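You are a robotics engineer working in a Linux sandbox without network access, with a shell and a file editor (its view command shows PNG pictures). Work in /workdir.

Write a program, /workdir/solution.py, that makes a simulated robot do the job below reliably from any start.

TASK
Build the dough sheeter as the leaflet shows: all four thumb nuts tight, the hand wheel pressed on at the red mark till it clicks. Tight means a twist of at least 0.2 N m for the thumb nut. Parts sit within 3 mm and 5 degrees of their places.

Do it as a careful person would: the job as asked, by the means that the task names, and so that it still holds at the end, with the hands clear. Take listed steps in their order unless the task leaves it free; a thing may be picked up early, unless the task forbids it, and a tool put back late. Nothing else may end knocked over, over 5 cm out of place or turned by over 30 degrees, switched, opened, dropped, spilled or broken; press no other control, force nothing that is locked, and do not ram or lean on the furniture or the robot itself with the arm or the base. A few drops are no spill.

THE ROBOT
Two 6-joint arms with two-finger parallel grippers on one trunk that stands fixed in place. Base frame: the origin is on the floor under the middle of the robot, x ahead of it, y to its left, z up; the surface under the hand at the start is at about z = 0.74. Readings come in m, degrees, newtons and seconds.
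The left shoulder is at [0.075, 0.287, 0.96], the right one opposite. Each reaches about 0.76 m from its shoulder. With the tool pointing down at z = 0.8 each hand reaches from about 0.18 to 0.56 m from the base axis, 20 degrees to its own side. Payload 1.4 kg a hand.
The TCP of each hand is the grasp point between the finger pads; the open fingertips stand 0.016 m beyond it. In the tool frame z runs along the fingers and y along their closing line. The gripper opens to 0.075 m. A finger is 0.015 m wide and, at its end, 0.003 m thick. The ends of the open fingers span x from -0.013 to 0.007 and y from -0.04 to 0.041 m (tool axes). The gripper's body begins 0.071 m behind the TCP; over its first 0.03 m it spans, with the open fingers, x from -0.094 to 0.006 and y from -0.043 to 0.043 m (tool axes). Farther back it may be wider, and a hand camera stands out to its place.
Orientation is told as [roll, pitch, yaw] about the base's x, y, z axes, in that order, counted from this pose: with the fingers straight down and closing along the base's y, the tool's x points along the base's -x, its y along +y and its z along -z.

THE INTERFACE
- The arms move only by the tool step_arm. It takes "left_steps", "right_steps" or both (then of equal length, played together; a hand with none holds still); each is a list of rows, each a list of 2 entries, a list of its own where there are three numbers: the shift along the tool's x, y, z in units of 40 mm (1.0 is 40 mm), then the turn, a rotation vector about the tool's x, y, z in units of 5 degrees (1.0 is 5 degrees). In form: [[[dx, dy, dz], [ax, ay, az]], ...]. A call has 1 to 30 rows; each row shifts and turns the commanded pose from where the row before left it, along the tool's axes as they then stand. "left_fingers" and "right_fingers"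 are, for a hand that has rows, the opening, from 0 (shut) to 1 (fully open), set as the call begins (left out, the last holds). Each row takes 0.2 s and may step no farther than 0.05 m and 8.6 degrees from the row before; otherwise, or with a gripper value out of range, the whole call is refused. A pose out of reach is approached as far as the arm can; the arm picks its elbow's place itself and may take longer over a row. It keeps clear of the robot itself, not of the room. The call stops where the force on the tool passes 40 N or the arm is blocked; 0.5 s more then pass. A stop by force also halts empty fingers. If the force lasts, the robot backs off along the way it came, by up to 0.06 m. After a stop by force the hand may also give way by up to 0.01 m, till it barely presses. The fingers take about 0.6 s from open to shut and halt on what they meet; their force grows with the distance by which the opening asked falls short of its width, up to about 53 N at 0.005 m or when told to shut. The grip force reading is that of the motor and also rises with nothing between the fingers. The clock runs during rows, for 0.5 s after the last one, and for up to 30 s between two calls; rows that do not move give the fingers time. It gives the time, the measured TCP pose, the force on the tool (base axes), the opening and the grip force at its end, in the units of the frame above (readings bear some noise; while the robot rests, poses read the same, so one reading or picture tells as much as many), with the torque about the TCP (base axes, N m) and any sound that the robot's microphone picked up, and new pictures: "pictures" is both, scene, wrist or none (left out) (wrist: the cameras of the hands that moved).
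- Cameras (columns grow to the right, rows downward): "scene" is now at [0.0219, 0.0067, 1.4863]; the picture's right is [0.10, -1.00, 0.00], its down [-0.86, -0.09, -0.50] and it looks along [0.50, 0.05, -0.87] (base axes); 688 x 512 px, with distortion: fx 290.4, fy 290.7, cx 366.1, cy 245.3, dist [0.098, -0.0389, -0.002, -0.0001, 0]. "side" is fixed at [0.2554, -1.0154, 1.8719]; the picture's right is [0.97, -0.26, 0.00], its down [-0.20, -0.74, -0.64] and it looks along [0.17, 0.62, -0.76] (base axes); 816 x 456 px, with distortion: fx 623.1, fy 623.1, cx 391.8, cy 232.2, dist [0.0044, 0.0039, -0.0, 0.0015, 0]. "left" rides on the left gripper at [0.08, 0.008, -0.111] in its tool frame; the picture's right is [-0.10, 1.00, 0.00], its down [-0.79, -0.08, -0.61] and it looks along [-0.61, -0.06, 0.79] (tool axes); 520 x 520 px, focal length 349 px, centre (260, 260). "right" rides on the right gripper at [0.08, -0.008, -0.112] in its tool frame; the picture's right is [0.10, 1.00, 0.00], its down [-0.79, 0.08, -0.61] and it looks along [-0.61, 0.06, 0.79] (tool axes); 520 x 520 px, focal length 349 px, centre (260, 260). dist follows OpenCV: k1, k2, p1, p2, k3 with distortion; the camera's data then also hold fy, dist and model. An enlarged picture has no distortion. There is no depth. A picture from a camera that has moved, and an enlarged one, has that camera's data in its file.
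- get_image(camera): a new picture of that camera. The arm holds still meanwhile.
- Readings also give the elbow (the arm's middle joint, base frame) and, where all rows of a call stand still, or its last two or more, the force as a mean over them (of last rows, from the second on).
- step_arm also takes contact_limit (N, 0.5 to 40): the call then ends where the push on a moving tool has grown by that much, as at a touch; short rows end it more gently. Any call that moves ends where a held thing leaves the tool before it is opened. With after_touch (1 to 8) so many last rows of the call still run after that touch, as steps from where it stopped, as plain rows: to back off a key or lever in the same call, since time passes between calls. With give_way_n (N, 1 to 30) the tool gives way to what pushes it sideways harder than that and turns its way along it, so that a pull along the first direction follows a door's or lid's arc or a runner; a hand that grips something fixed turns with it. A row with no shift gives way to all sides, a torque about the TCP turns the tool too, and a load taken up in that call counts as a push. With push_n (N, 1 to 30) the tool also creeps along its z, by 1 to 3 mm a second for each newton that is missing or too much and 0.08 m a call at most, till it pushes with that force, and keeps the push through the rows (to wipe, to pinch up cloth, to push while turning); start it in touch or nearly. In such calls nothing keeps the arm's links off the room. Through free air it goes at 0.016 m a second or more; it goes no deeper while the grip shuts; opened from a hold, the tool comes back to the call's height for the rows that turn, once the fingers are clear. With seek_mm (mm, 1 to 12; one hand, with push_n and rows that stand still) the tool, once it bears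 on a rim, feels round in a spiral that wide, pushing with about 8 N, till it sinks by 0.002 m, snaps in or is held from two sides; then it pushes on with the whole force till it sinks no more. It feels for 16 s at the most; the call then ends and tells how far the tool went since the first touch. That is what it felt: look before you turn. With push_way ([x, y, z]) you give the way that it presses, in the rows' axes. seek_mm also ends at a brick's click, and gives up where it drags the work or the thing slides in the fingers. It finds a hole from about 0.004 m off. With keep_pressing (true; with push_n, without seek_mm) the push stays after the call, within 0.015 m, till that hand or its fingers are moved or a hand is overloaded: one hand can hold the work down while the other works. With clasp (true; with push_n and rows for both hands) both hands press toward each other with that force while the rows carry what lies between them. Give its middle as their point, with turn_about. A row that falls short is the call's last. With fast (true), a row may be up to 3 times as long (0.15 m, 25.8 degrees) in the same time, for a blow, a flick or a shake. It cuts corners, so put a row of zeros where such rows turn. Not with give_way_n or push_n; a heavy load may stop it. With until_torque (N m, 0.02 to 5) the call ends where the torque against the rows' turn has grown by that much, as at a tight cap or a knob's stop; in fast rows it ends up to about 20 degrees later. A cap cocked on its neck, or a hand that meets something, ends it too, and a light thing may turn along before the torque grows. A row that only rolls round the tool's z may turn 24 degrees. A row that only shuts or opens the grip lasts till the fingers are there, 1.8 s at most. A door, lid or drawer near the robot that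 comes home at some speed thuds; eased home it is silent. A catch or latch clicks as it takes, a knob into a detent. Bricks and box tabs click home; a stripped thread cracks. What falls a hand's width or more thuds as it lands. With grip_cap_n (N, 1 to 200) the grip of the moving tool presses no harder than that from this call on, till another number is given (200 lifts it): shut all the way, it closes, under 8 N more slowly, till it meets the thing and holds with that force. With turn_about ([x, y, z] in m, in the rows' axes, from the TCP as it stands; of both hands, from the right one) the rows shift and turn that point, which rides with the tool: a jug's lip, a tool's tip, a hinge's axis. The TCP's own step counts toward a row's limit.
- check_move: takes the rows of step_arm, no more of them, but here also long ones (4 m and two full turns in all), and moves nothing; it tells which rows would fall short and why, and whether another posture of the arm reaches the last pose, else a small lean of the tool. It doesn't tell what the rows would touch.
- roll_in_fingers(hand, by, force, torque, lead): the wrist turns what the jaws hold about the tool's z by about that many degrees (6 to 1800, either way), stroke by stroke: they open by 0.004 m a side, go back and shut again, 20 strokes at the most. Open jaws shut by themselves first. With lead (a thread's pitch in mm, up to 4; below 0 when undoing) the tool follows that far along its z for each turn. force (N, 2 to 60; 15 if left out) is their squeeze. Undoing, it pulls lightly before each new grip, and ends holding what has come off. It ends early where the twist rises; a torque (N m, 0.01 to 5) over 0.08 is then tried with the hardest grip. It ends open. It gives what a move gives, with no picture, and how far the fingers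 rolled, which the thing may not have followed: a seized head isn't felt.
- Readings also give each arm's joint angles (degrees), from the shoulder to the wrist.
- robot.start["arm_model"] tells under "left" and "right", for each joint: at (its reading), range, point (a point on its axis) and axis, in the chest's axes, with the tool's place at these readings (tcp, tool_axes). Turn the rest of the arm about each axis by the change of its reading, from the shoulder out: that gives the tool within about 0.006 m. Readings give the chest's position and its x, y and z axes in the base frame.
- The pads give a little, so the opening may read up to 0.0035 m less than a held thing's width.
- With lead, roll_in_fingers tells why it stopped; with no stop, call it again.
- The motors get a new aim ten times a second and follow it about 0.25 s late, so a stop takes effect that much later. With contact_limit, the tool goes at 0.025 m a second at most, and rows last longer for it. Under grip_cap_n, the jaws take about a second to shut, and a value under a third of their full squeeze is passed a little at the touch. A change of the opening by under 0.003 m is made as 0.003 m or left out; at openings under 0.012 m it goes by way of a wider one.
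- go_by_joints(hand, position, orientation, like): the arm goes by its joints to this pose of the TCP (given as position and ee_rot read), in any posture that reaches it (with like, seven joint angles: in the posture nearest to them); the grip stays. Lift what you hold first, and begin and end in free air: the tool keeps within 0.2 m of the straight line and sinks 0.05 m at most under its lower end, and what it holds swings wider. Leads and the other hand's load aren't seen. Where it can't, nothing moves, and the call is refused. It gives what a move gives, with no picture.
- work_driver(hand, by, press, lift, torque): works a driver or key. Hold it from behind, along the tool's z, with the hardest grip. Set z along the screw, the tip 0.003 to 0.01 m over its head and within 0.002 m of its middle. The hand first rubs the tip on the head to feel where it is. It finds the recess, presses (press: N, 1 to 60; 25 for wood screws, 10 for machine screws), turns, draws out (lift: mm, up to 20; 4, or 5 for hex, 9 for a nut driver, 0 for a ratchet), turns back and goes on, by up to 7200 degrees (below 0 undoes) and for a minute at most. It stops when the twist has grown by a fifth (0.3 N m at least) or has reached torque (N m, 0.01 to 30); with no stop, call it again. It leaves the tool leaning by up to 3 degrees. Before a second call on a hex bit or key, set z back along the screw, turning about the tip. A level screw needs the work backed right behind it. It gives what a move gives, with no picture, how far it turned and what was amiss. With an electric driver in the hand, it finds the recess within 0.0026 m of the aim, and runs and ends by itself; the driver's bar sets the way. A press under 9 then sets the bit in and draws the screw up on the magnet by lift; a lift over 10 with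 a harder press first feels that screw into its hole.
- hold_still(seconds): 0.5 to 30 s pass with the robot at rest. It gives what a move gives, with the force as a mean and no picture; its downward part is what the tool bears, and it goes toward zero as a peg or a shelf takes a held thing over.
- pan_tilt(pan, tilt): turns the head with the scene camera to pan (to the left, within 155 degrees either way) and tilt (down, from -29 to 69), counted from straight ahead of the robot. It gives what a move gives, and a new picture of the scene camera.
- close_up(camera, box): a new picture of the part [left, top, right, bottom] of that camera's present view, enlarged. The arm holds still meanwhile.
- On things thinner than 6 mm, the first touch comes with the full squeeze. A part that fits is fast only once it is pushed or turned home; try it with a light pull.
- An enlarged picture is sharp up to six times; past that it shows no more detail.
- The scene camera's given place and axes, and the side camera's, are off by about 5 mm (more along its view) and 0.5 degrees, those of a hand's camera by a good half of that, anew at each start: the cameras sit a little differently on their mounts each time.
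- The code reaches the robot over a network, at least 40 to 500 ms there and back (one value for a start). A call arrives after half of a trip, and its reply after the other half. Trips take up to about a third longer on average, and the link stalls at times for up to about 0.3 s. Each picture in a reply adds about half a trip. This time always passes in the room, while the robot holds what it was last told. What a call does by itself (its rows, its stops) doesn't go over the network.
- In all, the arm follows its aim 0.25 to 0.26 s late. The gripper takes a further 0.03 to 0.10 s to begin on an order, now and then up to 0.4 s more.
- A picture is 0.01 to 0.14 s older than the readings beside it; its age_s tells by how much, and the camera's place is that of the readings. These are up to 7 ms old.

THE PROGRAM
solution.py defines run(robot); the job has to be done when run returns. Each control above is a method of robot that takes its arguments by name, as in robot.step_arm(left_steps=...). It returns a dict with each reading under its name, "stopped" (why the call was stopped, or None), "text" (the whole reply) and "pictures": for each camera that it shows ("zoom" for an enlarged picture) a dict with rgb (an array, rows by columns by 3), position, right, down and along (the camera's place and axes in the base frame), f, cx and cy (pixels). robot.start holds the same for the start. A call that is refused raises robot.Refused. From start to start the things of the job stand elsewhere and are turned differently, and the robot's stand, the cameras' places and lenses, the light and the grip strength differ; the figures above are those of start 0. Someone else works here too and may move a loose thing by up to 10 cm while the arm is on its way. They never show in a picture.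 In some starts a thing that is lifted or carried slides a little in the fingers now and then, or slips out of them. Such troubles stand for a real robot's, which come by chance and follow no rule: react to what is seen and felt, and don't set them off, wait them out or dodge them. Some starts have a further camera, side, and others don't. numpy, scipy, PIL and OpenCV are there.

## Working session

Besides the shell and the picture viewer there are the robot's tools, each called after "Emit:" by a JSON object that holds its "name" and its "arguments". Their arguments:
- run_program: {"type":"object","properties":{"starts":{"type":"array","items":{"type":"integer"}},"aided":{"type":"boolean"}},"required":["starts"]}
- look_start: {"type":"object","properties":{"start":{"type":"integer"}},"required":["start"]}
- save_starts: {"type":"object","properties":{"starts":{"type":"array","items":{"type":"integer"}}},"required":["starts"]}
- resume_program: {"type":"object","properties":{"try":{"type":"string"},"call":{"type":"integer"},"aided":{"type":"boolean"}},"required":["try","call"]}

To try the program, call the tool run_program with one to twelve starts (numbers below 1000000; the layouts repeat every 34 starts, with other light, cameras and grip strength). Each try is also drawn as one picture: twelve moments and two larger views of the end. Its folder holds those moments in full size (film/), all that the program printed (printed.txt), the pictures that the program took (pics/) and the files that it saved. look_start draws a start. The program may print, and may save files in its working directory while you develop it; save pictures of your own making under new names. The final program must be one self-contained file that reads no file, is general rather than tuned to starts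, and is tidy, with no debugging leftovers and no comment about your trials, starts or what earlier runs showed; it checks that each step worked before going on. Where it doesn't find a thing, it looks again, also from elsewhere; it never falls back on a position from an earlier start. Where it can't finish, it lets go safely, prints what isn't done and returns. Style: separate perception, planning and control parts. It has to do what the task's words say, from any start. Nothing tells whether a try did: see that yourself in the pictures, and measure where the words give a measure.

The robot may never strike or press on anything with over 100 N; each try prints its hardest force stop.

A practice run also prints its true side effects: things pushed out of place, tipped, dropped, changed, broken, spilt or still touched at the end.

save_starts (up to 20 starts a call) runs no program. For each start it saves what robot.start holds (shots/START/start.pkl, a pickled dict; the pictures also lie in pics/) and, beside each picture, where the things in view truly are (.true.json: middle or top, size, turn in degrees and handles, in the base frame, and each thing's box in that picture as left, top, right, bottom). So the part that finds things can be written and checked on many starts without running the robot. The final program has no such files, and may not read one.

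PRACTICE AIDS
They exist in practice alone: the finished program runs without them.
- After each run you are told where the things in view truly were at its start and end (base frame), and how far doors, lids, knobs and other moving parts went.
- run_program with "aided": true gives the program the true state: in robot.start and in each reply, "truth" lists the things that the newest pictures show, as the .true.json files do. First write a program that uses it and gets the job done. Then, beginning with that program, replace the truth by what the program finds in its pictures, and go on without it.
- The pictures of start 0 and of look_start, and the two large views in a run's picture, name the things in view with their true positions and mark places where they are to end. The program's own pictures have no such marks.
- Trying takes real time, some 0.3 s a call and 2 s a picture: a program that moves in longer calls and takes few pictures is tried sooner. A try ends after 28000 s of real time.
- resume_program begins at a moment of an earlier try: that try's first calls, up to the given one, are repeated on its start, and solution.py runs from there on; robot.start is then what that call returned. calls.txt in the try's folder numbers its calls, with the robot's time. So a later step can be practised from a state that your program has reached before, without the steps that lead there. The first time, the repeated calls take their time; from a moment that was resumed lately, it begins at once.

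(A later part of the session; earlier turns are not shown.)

```bash
cd /workdir; sed -n '315,351p' runs/026_start2/log.txt | sed -E "s/ ray\[[^]]*\]//; s/ low: *$//; s/'//g; s/  +/ /g; s/-0\.0\b/0/g; s/\b0\.0\b/0/g" | cut -c1-200; grep "out of reach" runs/026*/texts.txt | cut -c1-200 | head;  sed -n '22,47p' runs/026_start1/log.txt | sed -E "s/ ray\[[^]]*\]//; s/ low: *$//; s/'//g; s/  +/ /g; s/-0\.0\b/0/g; s/\b0\.0\b/0/g" | cut -c1-420
```

```text
CHECKPOINT 6 call 209
COMPLETE gap spacer at the red mark
DRAG spacer[732 -37 740] pull left cost2.8 8N way[-89 45 0] z[0.68 -0.34 -0.64]
 #210 380s(8) l n26 [704.9 -16.7 822.0] [52.0 2.5 -118.8] F [3 -2 -2] T [0.05 0.01 -0.02] w0.0 g41 f=0 
 look65 l ok1 tool[-0.6 0.3 -1.3][0.1 0.2 0] focus0.87[5.3 -2.6 0][0 0 0.5] EST-TRUE[6.6 -3.4 0]
 #212 383s(2) l n6 [714.8 -20.6 791.8] [54.0 2.7 -118.3] F [-2 1 1] T [-0.01 -0.05 0.02] w0.0 g41 
 glide [6.5 -2.0 -35.5][0 -0.4 0.5] left [-4.3 1.8 -5.6][0.7 1.5 0.1]
 look66 l ok1 tool[-1.5 -0.5 -2.4][0 0.3 0] focus0.76[6.7 -6.6 0][0 0 -0.2] EST-TRUE[13.3 -10.0 0]
DRAG spacer[744 -46 740] pull right cost7.3 8N way[-56 -21 0] z[0.72 0.27 -0.64]
 #214 394s(9) l n30 [247.8 622.7 991.6] [8.1 -12.5 32.1] F [1 2 0] T [-0.01 -0.01 0.00] w0.0 g41 
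 #215 396s(3) l n10 [71.4 500.1 1015.9] [1.5 -1.9 86.9] F [1 1 1] T [0.01 0.01 -0.02] w0.0 g40 
CALIBRATE right
 #216 401s(5) r n18 [400.8 -221.5 960.8] [0.1 -8.0 9.8] F [-2 -1 -1] T [0.00 -0.02 -0.01] w75.0 g0 f=75.0 
 #218 405s(3) r n12 [440.0 -80.4 961.4] [-0.3 -15.0 69.9] F [-3 -1 0] T [-0.01 0.02 0.01] w75.0 g0 f=75.0 
 #220 411s(4) r n22 [460.9 -279.3 938.4] [-0.1 -19.7 -54.5] F [-2 -0 -1] T [0.05 0.01 -0.02] w75.0 g0 f=75.0 
 look67 r ok1 tool[-4.6 -2.3 -1.7][-1.3 2.2 2.0] EST-TRUE[13.3 -10.0 0] low: spa0.48
 look68 r ok1 tool[-1.8 -1.8 0.6][-0.2 0.9 0] EST-TRUE[13.3 -10.0 0] low: blo0.12 spa0.40
 look69 r ok1 tool[2.7 3.0 -2.3][0.4 -0.1 0.3] EST-TRUE[13.3 -10.0 0]
 #222 422s(8) r n29 [718.8 -37.7 840.9] [-52.7 1.5 111.7] F [-1 -0 0] T [0.02 0.00 0.00] w0.0 g43 f=0 
 look70 r ok1 tool[3.9 -10.5 -6.2][-1.0 0.5 -0.1] focus0.97[-5.4 1.2 0][0 0 -0.3] EST-TRUE[7.9 -8.8 0] low: blo0.19
 #224 425s(2) r n7 [709.6 -20.8 791.3] [-53.1 0.5 112.1] F [-4 -2 1] T [0.02 -0.05 0.03] w0.0 g43 
 glide [-9.3 14.0 -49.9][1.1 -0.3 0.2] left [-1.1 -1.7 -0.6][0.1 -0.2 -0.2]
 look71 r ok1 tool[-1.6 -0.4 -1.2][0 0.1 0] focus0.91[-1.4 -0.6 0][0 0 0.1] EST-TRUE[6.5 -9.3 0] low: blo0.22
DRAG spacer[737 -45 740] pull left cost3.5 8N way[-89 45 0] z[0.68 -0.35 -0.64]
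 #226 436s(9) r n30 [170.1 -593.8 975.0] [-3.4 -9.8 -50.2] F [1 -2 0] T [-0.02 0.00 0.01] w0.0 g43 
 #227 438s(2) r n7 [68.3 -501.7 996.1] [0.1 -0.8 -86.9] F [-1 -0 0] T [0.00 0.01 -0.01] w0.0 g43 
 #228 446s(6) l n30 [726.5 227.4 867.5] [43.3 -8.4 -88.5] F [3 -1 -0] T [0.01 0.02 0.03] w0.0 g41 f=0 
 #229 448s(3) l n8 [709.2 -18.2 827.3] [52.7 2.6 -119.1] F [0 -1 0] T [-0.01 0.02 -0.01] w0.0 g41 f=0 
 look72 l ok0 tool[0 0 0][0 0 0] focus0.00[0 0 0][0 0 0] EST-TRUE[-56.5 44.7 0] low: spa0.00
SETBACK in drag the part is not where it was
WITHDRAW
 #231 452s(2) l n5 [709.1 -18.6 859.7] [52.6 2.6 -119.2] F [-2 1 0] T [-0.04 -0.01 0.01] w0.0 g41 
 glide [0 0 35.0][0 0 0] left [0.3 0.8 2.6][-0.1 -0.1 0.1]
 #232 459s(5) l n30 [193.3 600.0 992.8] [4.5 -10.7 43.6] F [0 3 1] T [-0.02 -0.02 0.00] w0.0 g41 
 #233 462s(2) l n8 [69.7 499.2 1003.1] [0.1 -1.1 86.8] F [0 0 1] T [-0.01 0.02 0.02] w0.0 g40 
SURVEY 
WORLD missing {} [(lea, l, [718 262 745]), (bas, l, [450 218 740]), (gua, l, [505 620 740]), (dri, l, [455 413 766]), (whe, l, [583 -109 740]), (blo, l, [875 84 740]), (blo, l, [512 -251 740]), (cla, 
runs/026_start12/texts.txt:left hand out of reach, approached as far as the arm can: row 3 (row 3: the arm would meet the robot's body; short by 0.011 m and 0.0 degrees)
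runs/026_start12/texts.txt:left hand out of reach, approached as far as the arm can: row 3 (row 3: the arm would meet the robot's body; short by 0.003 m and 0.0 degrees)
 glide [-1.1 1.2 -16.2][0 0.2 0.3] left [0.5 -0.3 1.1][0 0.2 0.3]
 #24 50s(1) l n1 [293.0 -68.0 783.0] [3.8 -21.0 -119.7] F [-1 0 0] T [-0.01 -0.01 0.00] w38.0 g0 
 glide [0.5 -0.3 1.1][0 0.2 0.3] left [-0.4 0.3 0.3][0.1 -0.1 -0.1]
 #25 51s(2) l n1 [293.0 -68.3 782.6] [3.7 -21.2 -119.7] F [-1 1 0] T [0.03 -0.02 0.01] w23.8 g51 f=0 
 #26 53s(3) l n7 [292.6 -67.0 831.2] [3.3 -21.0 -119.6] F [1 0 -1] T [-0.02 0.01 0.00] w23.8 g51 
 glide [0 0 50.0][0 0 0] left [0.7 -0.2 1.8][-0.3 -0.2 0]
 look6 l ok1 tool[-1.0 0.3 -0.1][0.1 0.1 -0.1] grip0.76[2.2 0.4 -0.4][0.2 -0.1 0.8] EST-TRUE[12.9 -0.8 0]
LOWER_ONTO left lower bearing block away from the red mark cost1.5 drop21 final1 grasp[-14 -0 38][-0.31 0.00 -0.95]
 #28 56s(4) l n30 [393.0 46.2 878.7] [1.7 -19.0 -68.5] F [2 0 -1] T [-0.03 0.01 -0.02] w0.0 g40 stopped in row 14 (left hand): the held thing left the tool; the commanded pose is now the measured one 
SETBACK in lower_onto the part slipped out of the fingers
WITHDRAW
 #29 58s(2) l n7 [393.1 46.6 927.9] [1.6 -19.0 -68.5] F [-0 -0 -1] T [0.00 0.01 0.00] w0.0 g40 
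 glide [0 0 50.0][0 0 0] left [-0.6 0.6 1.0][0.1 0 0]
 #30 64s(5) l n27 [71.6 499.8 1003.8] [-0.2 -1.3 86.6] F [0 1 1] T [-0.02 0.03 0.02] w0.0 g39 
SURVEY 
WORLD missing {} [(lea, l, [708 208 733]), (bas, l, [462 117 740]), (gua, l, [508 587 740]), (dri, l, [489 360 766]), (pla, l, [486 438 766]), (boa, l, [616 197 740]), (boa, l, [615 -65 740]), (whe, l, [651 -226 740]), (blo, l, [359 45 740]), (blo, l, [497 -52 740]), (blo, l, [441 -352 740]), (blo, l, [361 -220 740]), (cla, l, [367 -345 740]), (cla, l, [476 -197 740]), (spa, l, [492 -111 740]), (spa, l, [539 -326 740
TAKE left block[359 45 740] cost1.8 drop21 final1 grasp[-14 -0 38][-0.31 0.00 -0.95]
 #40 76s(8) l n30 [342.9 18.9 853.6] [2.4 -21.7 -85.8] F [-1 0 0] T [0.02 -0.03 0.00] w38.0 g0 f=38.0 
 look7 l ok1 tool[0.3 -0.7 -0.2][0.1 0 -0.1] focus0.36[0 0 0][0 0 0] EST-TRUE[8.6 -3.9 -8.0] tilt85 low: blo0.36
SETBACK in take the part is not where it was
WITHDRAW
 #42 79s(2) l n7 [342.7 20.2 903.4] [2.4 -21.7 -86.0] F [1 -1 -0] T [-0.03 -0.04 0.03] w38.0 g0 
 glide [0 0 50.0][0 0 0] left [0.2 -0.5 0.5][0 0 0.2]
 #43 86s(4) l n30 [70.5 498.2 1001.6] [0.1 -1.0 86.8] F [1 1 1] T [0.00 0.00 0.00] w38.0 g0 
SURVEY 
WORLD missing {drive: 1, plain: 1, block: 1} [(lea, l, [708 208 733]), (bas, l, [462 117 740]), (gua, l, [508 587 740]), (dri, l, [489 360 766]), (pla, l, [486 438 766]), (boa, l, [616 197 740]), (boa, l, [615 -65 740]), (whe, l, [651 -226 740]), (blo, l, [359 45 740]), (blo, l, [497 -52 740]), (blo, l, [441 -352 740]), (blo, l, [361 -220 740]), (cla, l, [367 -345 740]), (cla, l, [476 -197 740]), (spa, l, [492 -111 7
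```

```bash
cd /workdir; ls; wc -l src/*.py dev/*; cat src/a_geom.py src/b_parts.py src/c_robot.py
```

```text
dev
pics
runs
shots
solution.py
src
start0
    245 src/a_geom.py
     97 src/b_parts.py
    137 src/c_robot.py
    214 src/d_vision.py
    184 src/e_survey.py
    301 src/f_track.py
    401 src/g_plan.py
    124 src/h_control.py
    205 src/i_job.py
    200 src/j_steps.py
      0 dev/__pycache__
   2108 dev/_all.py
     25 dev/core.py
     94 dev/harness.py
     38 dev/kin.py
      4 dev/lg.sh
      7 dev/main_dev.py
      8 dev/main_noscrew.py
     11 dev/mk.sh
     56 dev/models0.py
      5 dev/ov.py
     35 dev/p1.py
     11 dev/sheet.py
     38 dev/t1.py
     37 dev/t10.py
     76 dev/t2.py
     10 dev/t3.py
     16 dev/t4.py
     30 dev/t5.py
     31 dev/t6.py
     31 dev/t7.py
     36 dev/t8.py
     67 dev/t9.py
     48 dev/xlib.py
   4930 total
import collections
import functools
import itertools

import cv2
import numpy as np
from scipy.linalg import block_diag
from scipy.spatial.transform import Rotation

MM = 0.001
DEG = np.pi / 180
TABLE_Z = 0.74
SIDE = {'left': 1, 'right': -1}
TOOL_DOWN = np.diag([-1.0, 1.0, -1.0])
UP = np.array([0.0, 0.0, 1.0])


# ======================================================================================
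# Geometry
# ======================================================================================

def rot_x(a):
    c, s = np.cos(a), np.sin(a)
    return np.array([[1, 0, 0], [0, c, -s], [0, s, c]])


def rot_y(a):
    c, s = np.cos(a), np.sin(a)
    return np.array([[c, 0, s], [0, 1, 0], [-s, 0, c]])


def rot_z(a):
    c, s = np.cos(a), np.sin(a)
    return np.array([[c, -s, 0], [s, c, 0], [0, 0, 1]])


def rot_of(vector):
    return cv2.Rodrigues(np.array(vector, float))[0]


def vector_of(rot):
    return Rotation.from_matrix(rot).as_rotvec()


def frame(at=(0, 0, 0), rot=None):
    pose = np.eye(4)
    pose[:3, 3] = at
    if rot is not None:
        pose[:3, :3] = rot
    return pose


def flat(x, y, yaw, z=TABLE_Z):
    return frame((x, y, z), rot_z(yaw))


def inverse(pose):
    return frame(-pose[:3, :3].T @ pose[:3, 3], pose[:3, :3].T)


def carry(pose, points):
    return np.asarray(points, float) @ pose[:3, :3].T + pose[:3, 3]


def shifted(pose, by):
    return frame(pose[:3, 3] + by, pose[:3, :3])


def nudged(pose, twist):
    """The pose shifted by twist[:3] and turned by twist[3:] about its own origin (outer axes)."""
    return frame(pose[:3, 3] + twist[:3], rot_of(twist[3:]) @ pose[:3, :3])


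def twist_between(a, b):
    return np.r_[b[:3, 3] - a[:3, 3], vector_of(b[:3, :3] @ a[:3, :3].T)]


def gap_between(a, b):
    twist = twist_between(a, b)
    return np.linalg.norm(twist[:3]), np.linalg.norm(twist[3:])


def yaw_of(pose):
    return np.arctan2(pose[1, 0], pose[0, 0])


def wrapped(angle, period=2 * np.pi):
    return (angle + period / 2) % period - period / 2


def unit(v):
    return v / np.maximum(np.linalg.norm(v, axis=-1, keepdims=True), 1e-12)


def corner_distance(a, b):
    return np.hypot(np.maximum(a, 0), np.maximum(b, 0)) + np.minimum(np.maximum(a, b), 0)


class Shape:
    """A rigid thing made of boxes and cylinders, with the edges that a camera sees on it. Sizes are given in mm."""

    def __init__(self, spacing=2.0):
        self.spacing = spacing * MM
        self.boxes, self.cylinders, self.hoops = [], [], []
        self.points, self.tangents = np.zeros((0, 3)), np.zeros((0, 3))
        self.flanks = []
        self.low, self.high = np.full(3, np.inf), np.full(3, -np.inf)

    def _steps(self, length):
        n = max(1, int(round(length / self.spacing)))
        return (np.arange(n) + 0.5) / n

    def _add_edge(self, points, tangents):
        self.points = np.vstack([self.points, points])
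        self.tangents = np.vstack([self.tangents, np.broadcast_to(tangents, points.shape)])

    def _grow(self, low, high):
        self.low, self.high = np.minimum(self.low, low), np.maximum(self.high, high)

    def line(self, a, b):
        a, b = np.array(a) * MM, np.array(b) * MM
        self._add_edge(a + self._steps(np.linalg.norm(b - a))[:, None] * (b - a), unit(b - a))
        return self

    def loop(self, corners):
        for a, b in zip(corners, corners[1:] + corners[:1]):
            self.line(a, b)
        return self

    def rectangle(self, x0, x1, y0, y1, z):
        return self.loop([(x0, y0, z), (x1, y0, z), (x1, y1, z), (x0, y1, z)])

    def ring(self, centre, radius, axis=2):
        u, v = np.eye(3)[(axis + 1) % 3], np.eye(3)[(axis + 2) % 3]
        a = 2 * np.pi * self._steps(max(2 * np.pi * radius * MM, 16 * self.spacing))[:, None]
        self._add_edge((np.array(centre) + radius * (np.cos(a) * u + np.sin(a) * v)) * MM, np.cos(a) * v - np.sin(a) * u)
        return self

    def box(self, x0, x1, y0, y1, z0, z1, edges=True):
        self.boxes.append((np.array([x0, y0, z0]) * MM, np.array([x1, y1, z1]) * MM))
        self._grow(*self.boxes[-1])
        if edges:
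            self.rectangle(x0, x1, y0, y1, z0).rectangle(x0, x1, y0, y1, z1)
            for x, y in itertools.product((x0, x1), (y0, y1)):
                self.line((x, y, z0), (x, y, z1))
        return self

    def cylinder(self, foot, radius, length, axis=2, rings=(0, 1), solid=True):
        along = np.eye(3)[axis]
        for end in rings:
            self.ring(np.array(foot) + end * length * along, radius, axis)
        foot, radius, length = np.array(foot) * MM, radius * MM, length * MM
        self.flanks.append((foot + self._steps(length)[:, None] * length * along, radius, axis))
        self._grow(foot - radius * (1 - along), foot + radius * (1 - along) + length * along)
        if solid:
            self.cylinders.append((foot, radius, length, axis))
        return self

    def hoop(self, radius, half, z0, z1):
        """A solid ring about the z axis, without edges of its own."""
        self.hoops.append(np.array([radius, half, z0, z1]) * MM)
        self._grow(np.array([-radius - half, -radius - half, z0]) * MM, np.array([radius + half, radius + half, z1]) * MM)
        return self

    def edges(self, eye):
        """Points and tangents of the sharp edges, and of the round parts' outlines as seen from eye."""
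        points, tangents = [self.points], [self.tangents]
        for spine, radius, axis in self.flanks:
            along = np.eye(3)[axis]
            out = (eye - spine[0]) * (1 - along)
            k = radius / max(np.linalg.norm(out), radius * 1.01)
            for sign in (-1, 1):
                points.append(spine + radius * (k * unit(out) + sign * np.sqrt(1 - k * k) * np.cross(along, unit(out))))
                tangents.append(np.broadcast_to(along, spine.shape))
        return np.vstack(points), np.vstack(tangents)

    def hides(self, eye, points, skin=0.15 * MM):
        """Which of the points lie behind this shape as seen from eye."""
        ray = points - eye
        ray[np.abs(ray) < 1e-9] = 1e-9

        def slab(low, high, rays):
            a, b = (low - eye) / rays, (high - eye) / rays
            return np.minimum(a, b), np.maximum(a, b)

        enter, leave = slab(self.low, self.high, ray)
        near = np.flatnonzero(np.maximum(enter.max(1), 0) < np.minimum(leave.min(1), 1))
        hidden = np.zeros(len(points), bool)
        if not len(near):
            return hidden
        ray = ray[near]
        for low, high in self.boxes:
            enter, leave = slab(low + skin, high - skin, ray)
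            hidden[near] |= np.maximum(enter.max(1), 0) < np.minimum(leave.min(1), 1)
        for foot, radius, length, axis in self.cylinders:
            across = 1 - np.eye(3)[axis]
            o, d = (eye - foot) * across, ray * across
            a, b = (d * d).sum(1), d @ o
            square = b * b - a * (o @ o - (radius - skin) ** 2)
            root = np.sqrt(np.maximum(square, 0))
            enter, leave = slab(foot + skin, foot + length - skin, ray)
            hidden[near] |= (square > 0) & (np.maximum(np.maximum((-b - root) / a, enter[:, axis]), 0)
                                            < np.minimum(np.minimum((root - b) / a, leave[:, axis]), 1))
        for radius, half, z0, z1 in self.hoops:
            for z in np.linspace(z0 + MM, z1 - MM, 3):
                t = (z - eye[2]) / ray[:, 2]
                hidden[near] |= (t > 0) & (t < 1) & (np.abs(np.hypot(*(eye[:2] + t[:, None] * ray[:, :2]).T) - radius) < half)
        return hidden

    def distance(self, points):
        """Signed distance of the points from the shape."""
        best = np.full(len(points), np.inf)
        for low, high in self.boxes:
            q = np.maximum(low - points, points - high)
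            best = np.minimum(best, np.linalg.norm(np.maximum(q, 0), axis=1) + np.minimum(q.max(1), 0))
        for foot, radius, length, axis in self.cylinders:
            d = points - foot
            best = np.minimum(best, corner_distance(np.hypot(d[:, (axis + 1) % 3], d[:, (axis + 2) % 3]) - radius,
                                                    np.maximum(-d[:, axis], d[:, axis] - length)))
        for radius, half, z0, z1 in self.hoops:
            best = np.minimum(best, corner_distance(np.abs(np.hypot(points[:, 0], points[:, 1]) - radius) - half,
                                                    np.maximum(z0 - points[:, 2], points[:, 2] - z1)))
        return best

    def skin(self):
        """Points on the surface, close enough to each other to draw the shape into a height map."""
        def steps(a, b):
            return np.linspace(a, b, int(np.ceil((b - a) / (1.8 * MM))) + 1)

        def grid(*values):
            return np.stack(np.meshgrid(*values), -1).reshape(-1, len(values))

        def round_part(foot, radii, heights, axis):
            r, a, h = grid(radii, steps(0, 2 * np.pi * max(radii)) / max(radii), heights).T
            return foot + np.roll(np.column_stack([h, r * np.cos(a), r * np.sin(a)]), axis, 1)

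        parts = []
        for low, high in self.boxes:
            parts += [grid(*[(low[i], high[i]) if i == face else steps(low[i], high[i]) for i in range(3)]) for face in range(3)]
        for foot, radius, length, axis in self.cylinders:
            parts += [round_part(foot, [radius], steps(0, length), axis), round_part(foot, steps(0, radius), (0, length), axis)]
        for radius, half, z0, z1 in self.hoops:
            parts.append(round_part(0, steps(radius - half, radius + half), steps(z0, z1), 2))
        return np.vstack(parts).astype(np.float32)


# ======================================================================================
# The kit: shapes (long side along x, foot at z = 0) and places on the base
# ======================================================================================

CORNERS = list(itertools.product((-1, 1), (-1, 1)))
PLATE_TOP = 12
STUD_X, STUD_Y, STUD_TOP = 28, 105, 128
POST_X, POST_Y, POST_TOP, PIN_TOP = 56, 55, 52, 60


def base_shape():
    shape = Shape(3).box(-89.6, 89.6, -129.5, 129.5, 0, 10.5).box(-87, 87, -127, 127, 0, PLATE_TOP, False)
    shape.rectangle(-82, -50, -125.5, -93.5, PLATE_TOP)
    shape.spacing = 1.5 * MM
    for a, b in CORNERS:
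        shape.cylinder((a * POST_X, b * POST_Y, PLATE_TOP), 11, POST_TOP - PLATE_TOP - 0.3, rings=(1,))
        shape.cylinder((a * POST_X, b * POST_Y, POST_TOP), 3.9, PIN_TOP - POST_TOP - 2, rings=())
        shape.cylinder((a * STUD_X, b * STUD_Y, PLATE_TOP), 5, 108 - PLATE_TOP, rings=())
        shape.cylinder((a * STUD_X, b * STUD_Y, 109), 4, STUD_TOP - 110, rings=())
        shape.ring((a * STUD_X, b * STUD_Y, STUD_TOP), 3)
    return shape


def block_shape():
    shape = Shape(1.5).box(-40, 40, -12, 12, 0, 21, False).rectangle(-40, 40, -12, 12, 0)
    for a in (-1, 1):
        shape.box(*sorted((a * 7.8, a * 40)), -12, 12, 0, 36, False).ring((a * STUD_X, 0, 36), 5.2)
        shape.loop([(a * 8.2, -12, 36), (a * 40, -12, 36), (a * 40, 12, 36), (a * 8.2, 12, 36)])
        shape.line((-4, a * 12, 21), (4, a * 12, 21))
        for b in (-12, 12):
            shape.line((a * 40, b, 0), (a * 40, b, 36)).line((a * 7.8, b, 25), (a * 7.8, b, 34))
    return shape


def bar_shape(height):
    shape = Shape(1.5).box(-39.8, 39.8, -11.8, 11.8, 0.25, height - 0.25)
    return shape.ring((STUD_X, 0, height), 5.4).ring((-STUD_X, 0, height), 5.4)


def board_shape():
    shape = Shape(2).box(-85, 85, -29, 29, 0, 8, False).rectangle(-85, 85, -29, 29, 0.3)
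    for a in (-1, 1):
        lip = sorted((a * 85, a * 77.2))
        shape.box(*lip, -29, 29, 8, 18, False).rectangle(*lip, -29, 29, 17.7).ring((a * POST_Y, 0, 7.9), 4.4)
        shape.line((a * 77.2, -29, 8), (a * 77.2, 29, 8)).line((-77, a * 29, 7.8), (77, a * 29, 7.8))
        for b in (-29, 29):
            shape.line((a * 85, b, 0), (a * 85, b, 18))
    return shape


def guard_shape():
    shape = Shape(2.5).box(-120, 120, -42, 42, 0.2, 3.8).box(-44.3, 44.3, -7.9, 7.9, 4, 27)
    for a, b in CORNERS:
        shape.ring((a * STUD_Y, b * STUD_X, 4), 5.3)
    return shape


def nut_shape():
    return Shape(1.5).cylinder((0, 0, 4), 13.1, 10).cylinder((0, 0, 0), 8.3, 4, rings=(0,)).ring((0, 0, 14), 4)


def roller_shape(driven):
    """A roller's origin lies on its axis; the red collar is at +x."""
    shape = Shape(2.5).cylinder((-90.5, 0, 0), 20, 181, 0).cylinder((-120.5, 0, 0), 6.9, 30, 0, rings=(0,))
    shape.cylinder((90.5, 0, 0), 6.9, 30, 0, rings=() if driven else (1,))
    if driven:
        shape.cylinder((120.5, 0, 0), 10.8, 9, 0).cylinder((129.5, 0, 0), 6.9, 19.5, 0, rings=(1,))
    return shape


def wheel_shape():
    shape = Shape(2).ring((0, 0, 10.6), 49.1).ring((0, 0, 2), 49.9).ring((0, 0, 10.6), 39).ring((0, 0, 2), 39)
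    shape.cylinder((0, 0, 0), 13.5, 25.3, rings=(1,)).cylinder((44, 0, 16), 8.2, 27, rings=(1,))
    for k, side in itertools.product(range(3), (-4.5, 4.5)):
        shape.line(rot_z(k * 120 * DEG) @ (15, side, 8.3), rot_z(k * 120 * DEG) @ (38, side, 8.3))
    shape.box(0, 40, -4.4, 4.4, 1, 8.2, False)
    return shape.hoop(44.5, 5.2, 1, 11)


def cradle_shape():
    shape = Shape(3).box(-60, 60, -64, 64, 0, 6, False)
    for y in (-61, -18, 18, 61):
        shape.box(-60, 60, y - 3, y + 3, 0, 14, False)
    return shape


def leaflet_shape():
    """The leaflet's face; it stands on its -x edge and leans back."""
    return Shape(6).box(0, 298, -210, 210, -3, 0, False).rectangle(0, 298, -210, 210, 0)


LEAFLET_LEAN = frame((0, 0, 2 * MM), rot_y(-60 * DEG))
SHAPES = {'base': base_shape(), 'cradle': cradle_shape(), 'block': block_shape(), 'spacer': bar_shape(8), 'clamp': bar_shape(16),
          'board': board_shape(), 'guard': guard_shape(), 'nut': nut_shape(), 'wheel': wheel_shape(),
          'plain': roller_shape(False), 'drive': roller_shape(True), 'leaflet': leaflet_shape()}


# ======================================================================================
# The robot: arm kinematics and the shape of a hand
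# ======================================================================================

JOINT_LOW = np.array([-148, -40, 2, -88, -88, -118]) * DEG
JOINT_HIGH = np.array([148, 118, 168, 88, 88, 118]) * DEG
UPPER_ARM, FOREARM, WRIST_LINK = 0.264, np.array([-0.06, 0, 0.245]), 0.074
SHOULDER_OUT, WRIST_TO_TCP = 0.02, np.array([-0.044, 0, -0.1663])
FULL_OPENING = 0.075
INWARD_SWING = 68 * DEG
BODY_CORNER = np.array([0.15, 0.42, 0.87])
HAND_BALLS = np.array([(0, 0, 0, 53), (-44, 0, -85, 80), (-44, 0, -166, 102)]) * MM


def turns_about(axis, angles):
    c, s, i, j = np.cos(angles), np.sin(angles), (axis + 1) % 3, (axis + 2) % 3
    rot = np.zeros(np.shape(angles) + (3, 3))
    rot[..., axis, axis], rot[..., i, i], rot[..., j, j], rot[..., j, i], rot[..., i, j] = 1, c, c, s, -s
    return rot


def frames(at, rot):
    poses = np.zeros(np.broadcast_shapes(at.shape[:-1], rot.shape[:-2]) + (4, 4))
    poses[..., :3, :3], poses[..., :3, 3], poses[..., 3, 3] = rot, at, 1
    return poses


def arm_root(hand):
    return np.array([0.06, 0.3 * SIDE[hand], 0.96])


def read_joints(hand, reading):
    a, s = reading[hand + '_joint angles'], -SIDE[hand]
    return np.array([s * a[0], a[1], a[3], a[4], s * (a[5] - 90), s * a[6]]) * DEG


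def read_pose(hand, reading):
    roll, pitch, yaw = np.array(reading[hand + '_ee_rot']) * DEG
    return frame(reading[hand + '_position'], rot_z(yaw) @ rot_y(pitch) @ rot_x(roll) @ TOOL_DOWN)


Chain = collections.namedtuple('Chain', 'tool pivots axes')


def arm_chain(hand, q):
    """The tool's pose, and a point and the direction of each joint's axis, for one or many sets of joint angles."""
    swing = turns_about(2, q[..., 0])
    upper = swing @ turns_about(1, q[..., 1])
    fore = upper @ turns_about(1, q[..., 2])
    link = fore @ turns_about(1, q[..., 3] - np.pi)
    wrist = link @ turns_about(0, -q[..., 4])
    grip = wrist @ turns_about(2, -q[..., 5])
    shoulder = arm_root(hand) + SHOULDER_OUT * swing[..., 0]
    elbow = shoulder + UPPER_ARM * upper[..., 2]
    knuckle = elbow + fore @ FOREARM
    centre = knuckle - WRIST_LINK * link[..., 2]
    side = swing[..., 1]
    return Chain(frames(centre + grip @ WRIST_TO_TCP, grip @ TOOL_DOWN),
                 np.stack([arm_root(hand) + 0 * shoulder, shoulder, elbow, knuckle, centre, centre], -2),
                 np.stack([swing[..., 2], side, side, side, -link[..., 0], -wrist[..., 2]], -2))


def arm_joints(hand, poses):
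    """Joint angles for one or many tool poses, and how much farther (m) the arm could stretch there."""
    grip = poses[..., :3, :3] @ TOOL_DOWN
    centre = poses[..., :3, 3] - grip @ WRIST_TO_TCP - arm_root(hand)
    swing = np.arctan2(centre[..., 1], centre[..., 0])
    grip = turns_about(2, -swing) @ grip
    sideways, pitch = np.arcsin(np.clip(grip[..., 1, 2], -1, 1)), np.arctan2(grip[..., 0, 2], grip[..., 2, 2])
    grip = turns_about(0, sideways) @ turns_about(1, -pitch) @ grip
    out = np.hypot(centre[..., 0], centre[..., 1]) - SHOULDER_OUT + WRIST_LINK * np.sin(pitch)
    rise = centre[..., 2] + WRIST_LINK * np.cos(pitch)
    fore, span = np.linalg.norm(FOREARM), np.hypot(out, rise)
    bend = np.arccos(np.clip((span ** 2 - UPPER_ARM ** 2 - fore ** 2) / (2 * UPPER_ARM * fore), -1, 1))
    shoulder = np.arctan2(out, rise) - np.arctan2(fore * np.sin(bend), UPPER_ARM + fore * np.cos(bend))
    elbow = bend - np.arctan2(FOREARM[0], FOREARM[2])
    roll = -np.arctan2(grip[..., 1, 0], grip[..., 0, 0])
    return np.stack([swing, shoulder, elbow, wrapped(pitch + np.pi - shoulder - elbow), sideways, roll], -1), UPPER_ARM + fore - span


def body_clearance(poses):
    """How far a hand at these tool poses stays from the robot's own body."""
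    points = poses[..., None, :3, 3] + np.einsum('...ij,kj->...ki', poses[..., :3, :3], HAND_BALLS[:, :3])
    outside = np.maximum(np.stack([points[..., 0], np.abs(points[..., 1]), points[..., 2]], -1) - BODY_CORNER, 0)
    return (np.linalg.norm(outside, axis=-1) - HAND_BALLS[:, 3]).min(-1)


def tool_turned(yaw=0.0, tilt=0.0, lean=0.0):
    """Fingers down and closing across yaw; tilt lowers the camera's side, lean tips the tool along its closing line."""
    return rot_z(yaw) @ rot_x(lean) @ rot_y(-tilt) @ TOOL_DOWN


# The finger on the tool's +y side with the grip shut (mm): its outer and its inner outline as the hand camera sees them.
FINGER_OUTER = [(7.7, 1.9, 14.5), (7.9, 3.6, 3.9), (7.6, 5.8, -7.4), (8, 6.7, -13.7), (8.3, 16.4, -37.3), (9.1, 22.7, -54.7)]
FINGER_INNER = [(7.9, 0.2, 15.9), (-4.1, 0.1, 15.8), (-8.2, 0.1, 11.4), (-17, 0, 0.9), (-27.3, 0.7, -10.8), (-39.2, 1.1, -27)]
FINGER_ROOT = [(-72, 1, -58), (9, 1, -70), (9, 27, -70), (9, 27, -58)]
BALL = unit(np.array([v for v in itertools.product((-3, -1, 1, 3), repeat=3) if np.abs(v).max() == 3], float))
SLIDE_EDGE = np.array([(8, -80, -56), (8, 80, -56)]) * MM


def both_fingers(points, opening):
    points = np.array(points) * MM + (0, opening / 2, 0)
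    return [points, points * (1, -1, 1)]


def finger_outlines(opening):
    shape = Shape(2)
    for outline in both_fingers(FINGER_OUTER, opening) + both_fingers(FINGER_INNER, opening):
        for a, b in zip(outline[:-1] / MM, outline[1:] / MM):
            shape.line(a, b)
    return shape


def span(a, b, step):
    return np.linspace(a, b, max(2, int(np.ceil(abs(b - a) / step)) + 1))


@functools.lru_cache(64)
def hand_points(hand, opening_mm):
    """Points all over the side of a hand that can meet something (tool frame); the fingers' ends come first."""
    points = []
    for z in (16, 11, 5, -2, -10, -18, -26, -34, -42, -50, -57):
        back = np.interp(z, (-57, -45, -27, 1, 16), (-88, -64, -41, -18, -5))
        thick = np.interp(z, (-57, -37, -14, 4, 16), (24, 17, 7.5, 4, 2.5))
        points += [(x, s * (opening_mm / 2 + y), z) for x in span(back, 8, 7) for y in span(0, thick, 9) for s in (-1, 1)]
    wide = max(45, opening_mm / 2 + 25)
    points += [(x, y, -57) for x in span(-94, 8, 9) for y in span(-wide, wide, 9)]
    for z in (-66, -75, -84, -93, -101):
        half = wide if z > -80 else 45
        points += [(x, y, z) for x in (-94, 8) for y in span(-half, half, 9)]
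        points += [(x, y, z) for x in span(-94, 8, 9) for y in (-half, half)]
    points += [(-44 + 33 * np.cos(a), 33 * np.sin(a), z) for a in np.arange(12) * 30 * DEG for z in span(-112, -170, 15)]
    y = 8 * SIDE[hand]
    points += [(x, y + s, -120 - (80 - x) * 0.15) for x in span(-10, 75, 8) for s in (-5, 5)]
    return np.vstack([points, (84, y, -116) + 23 * BALL]) * MMwc: dev/__pycache__: Is a directory
```

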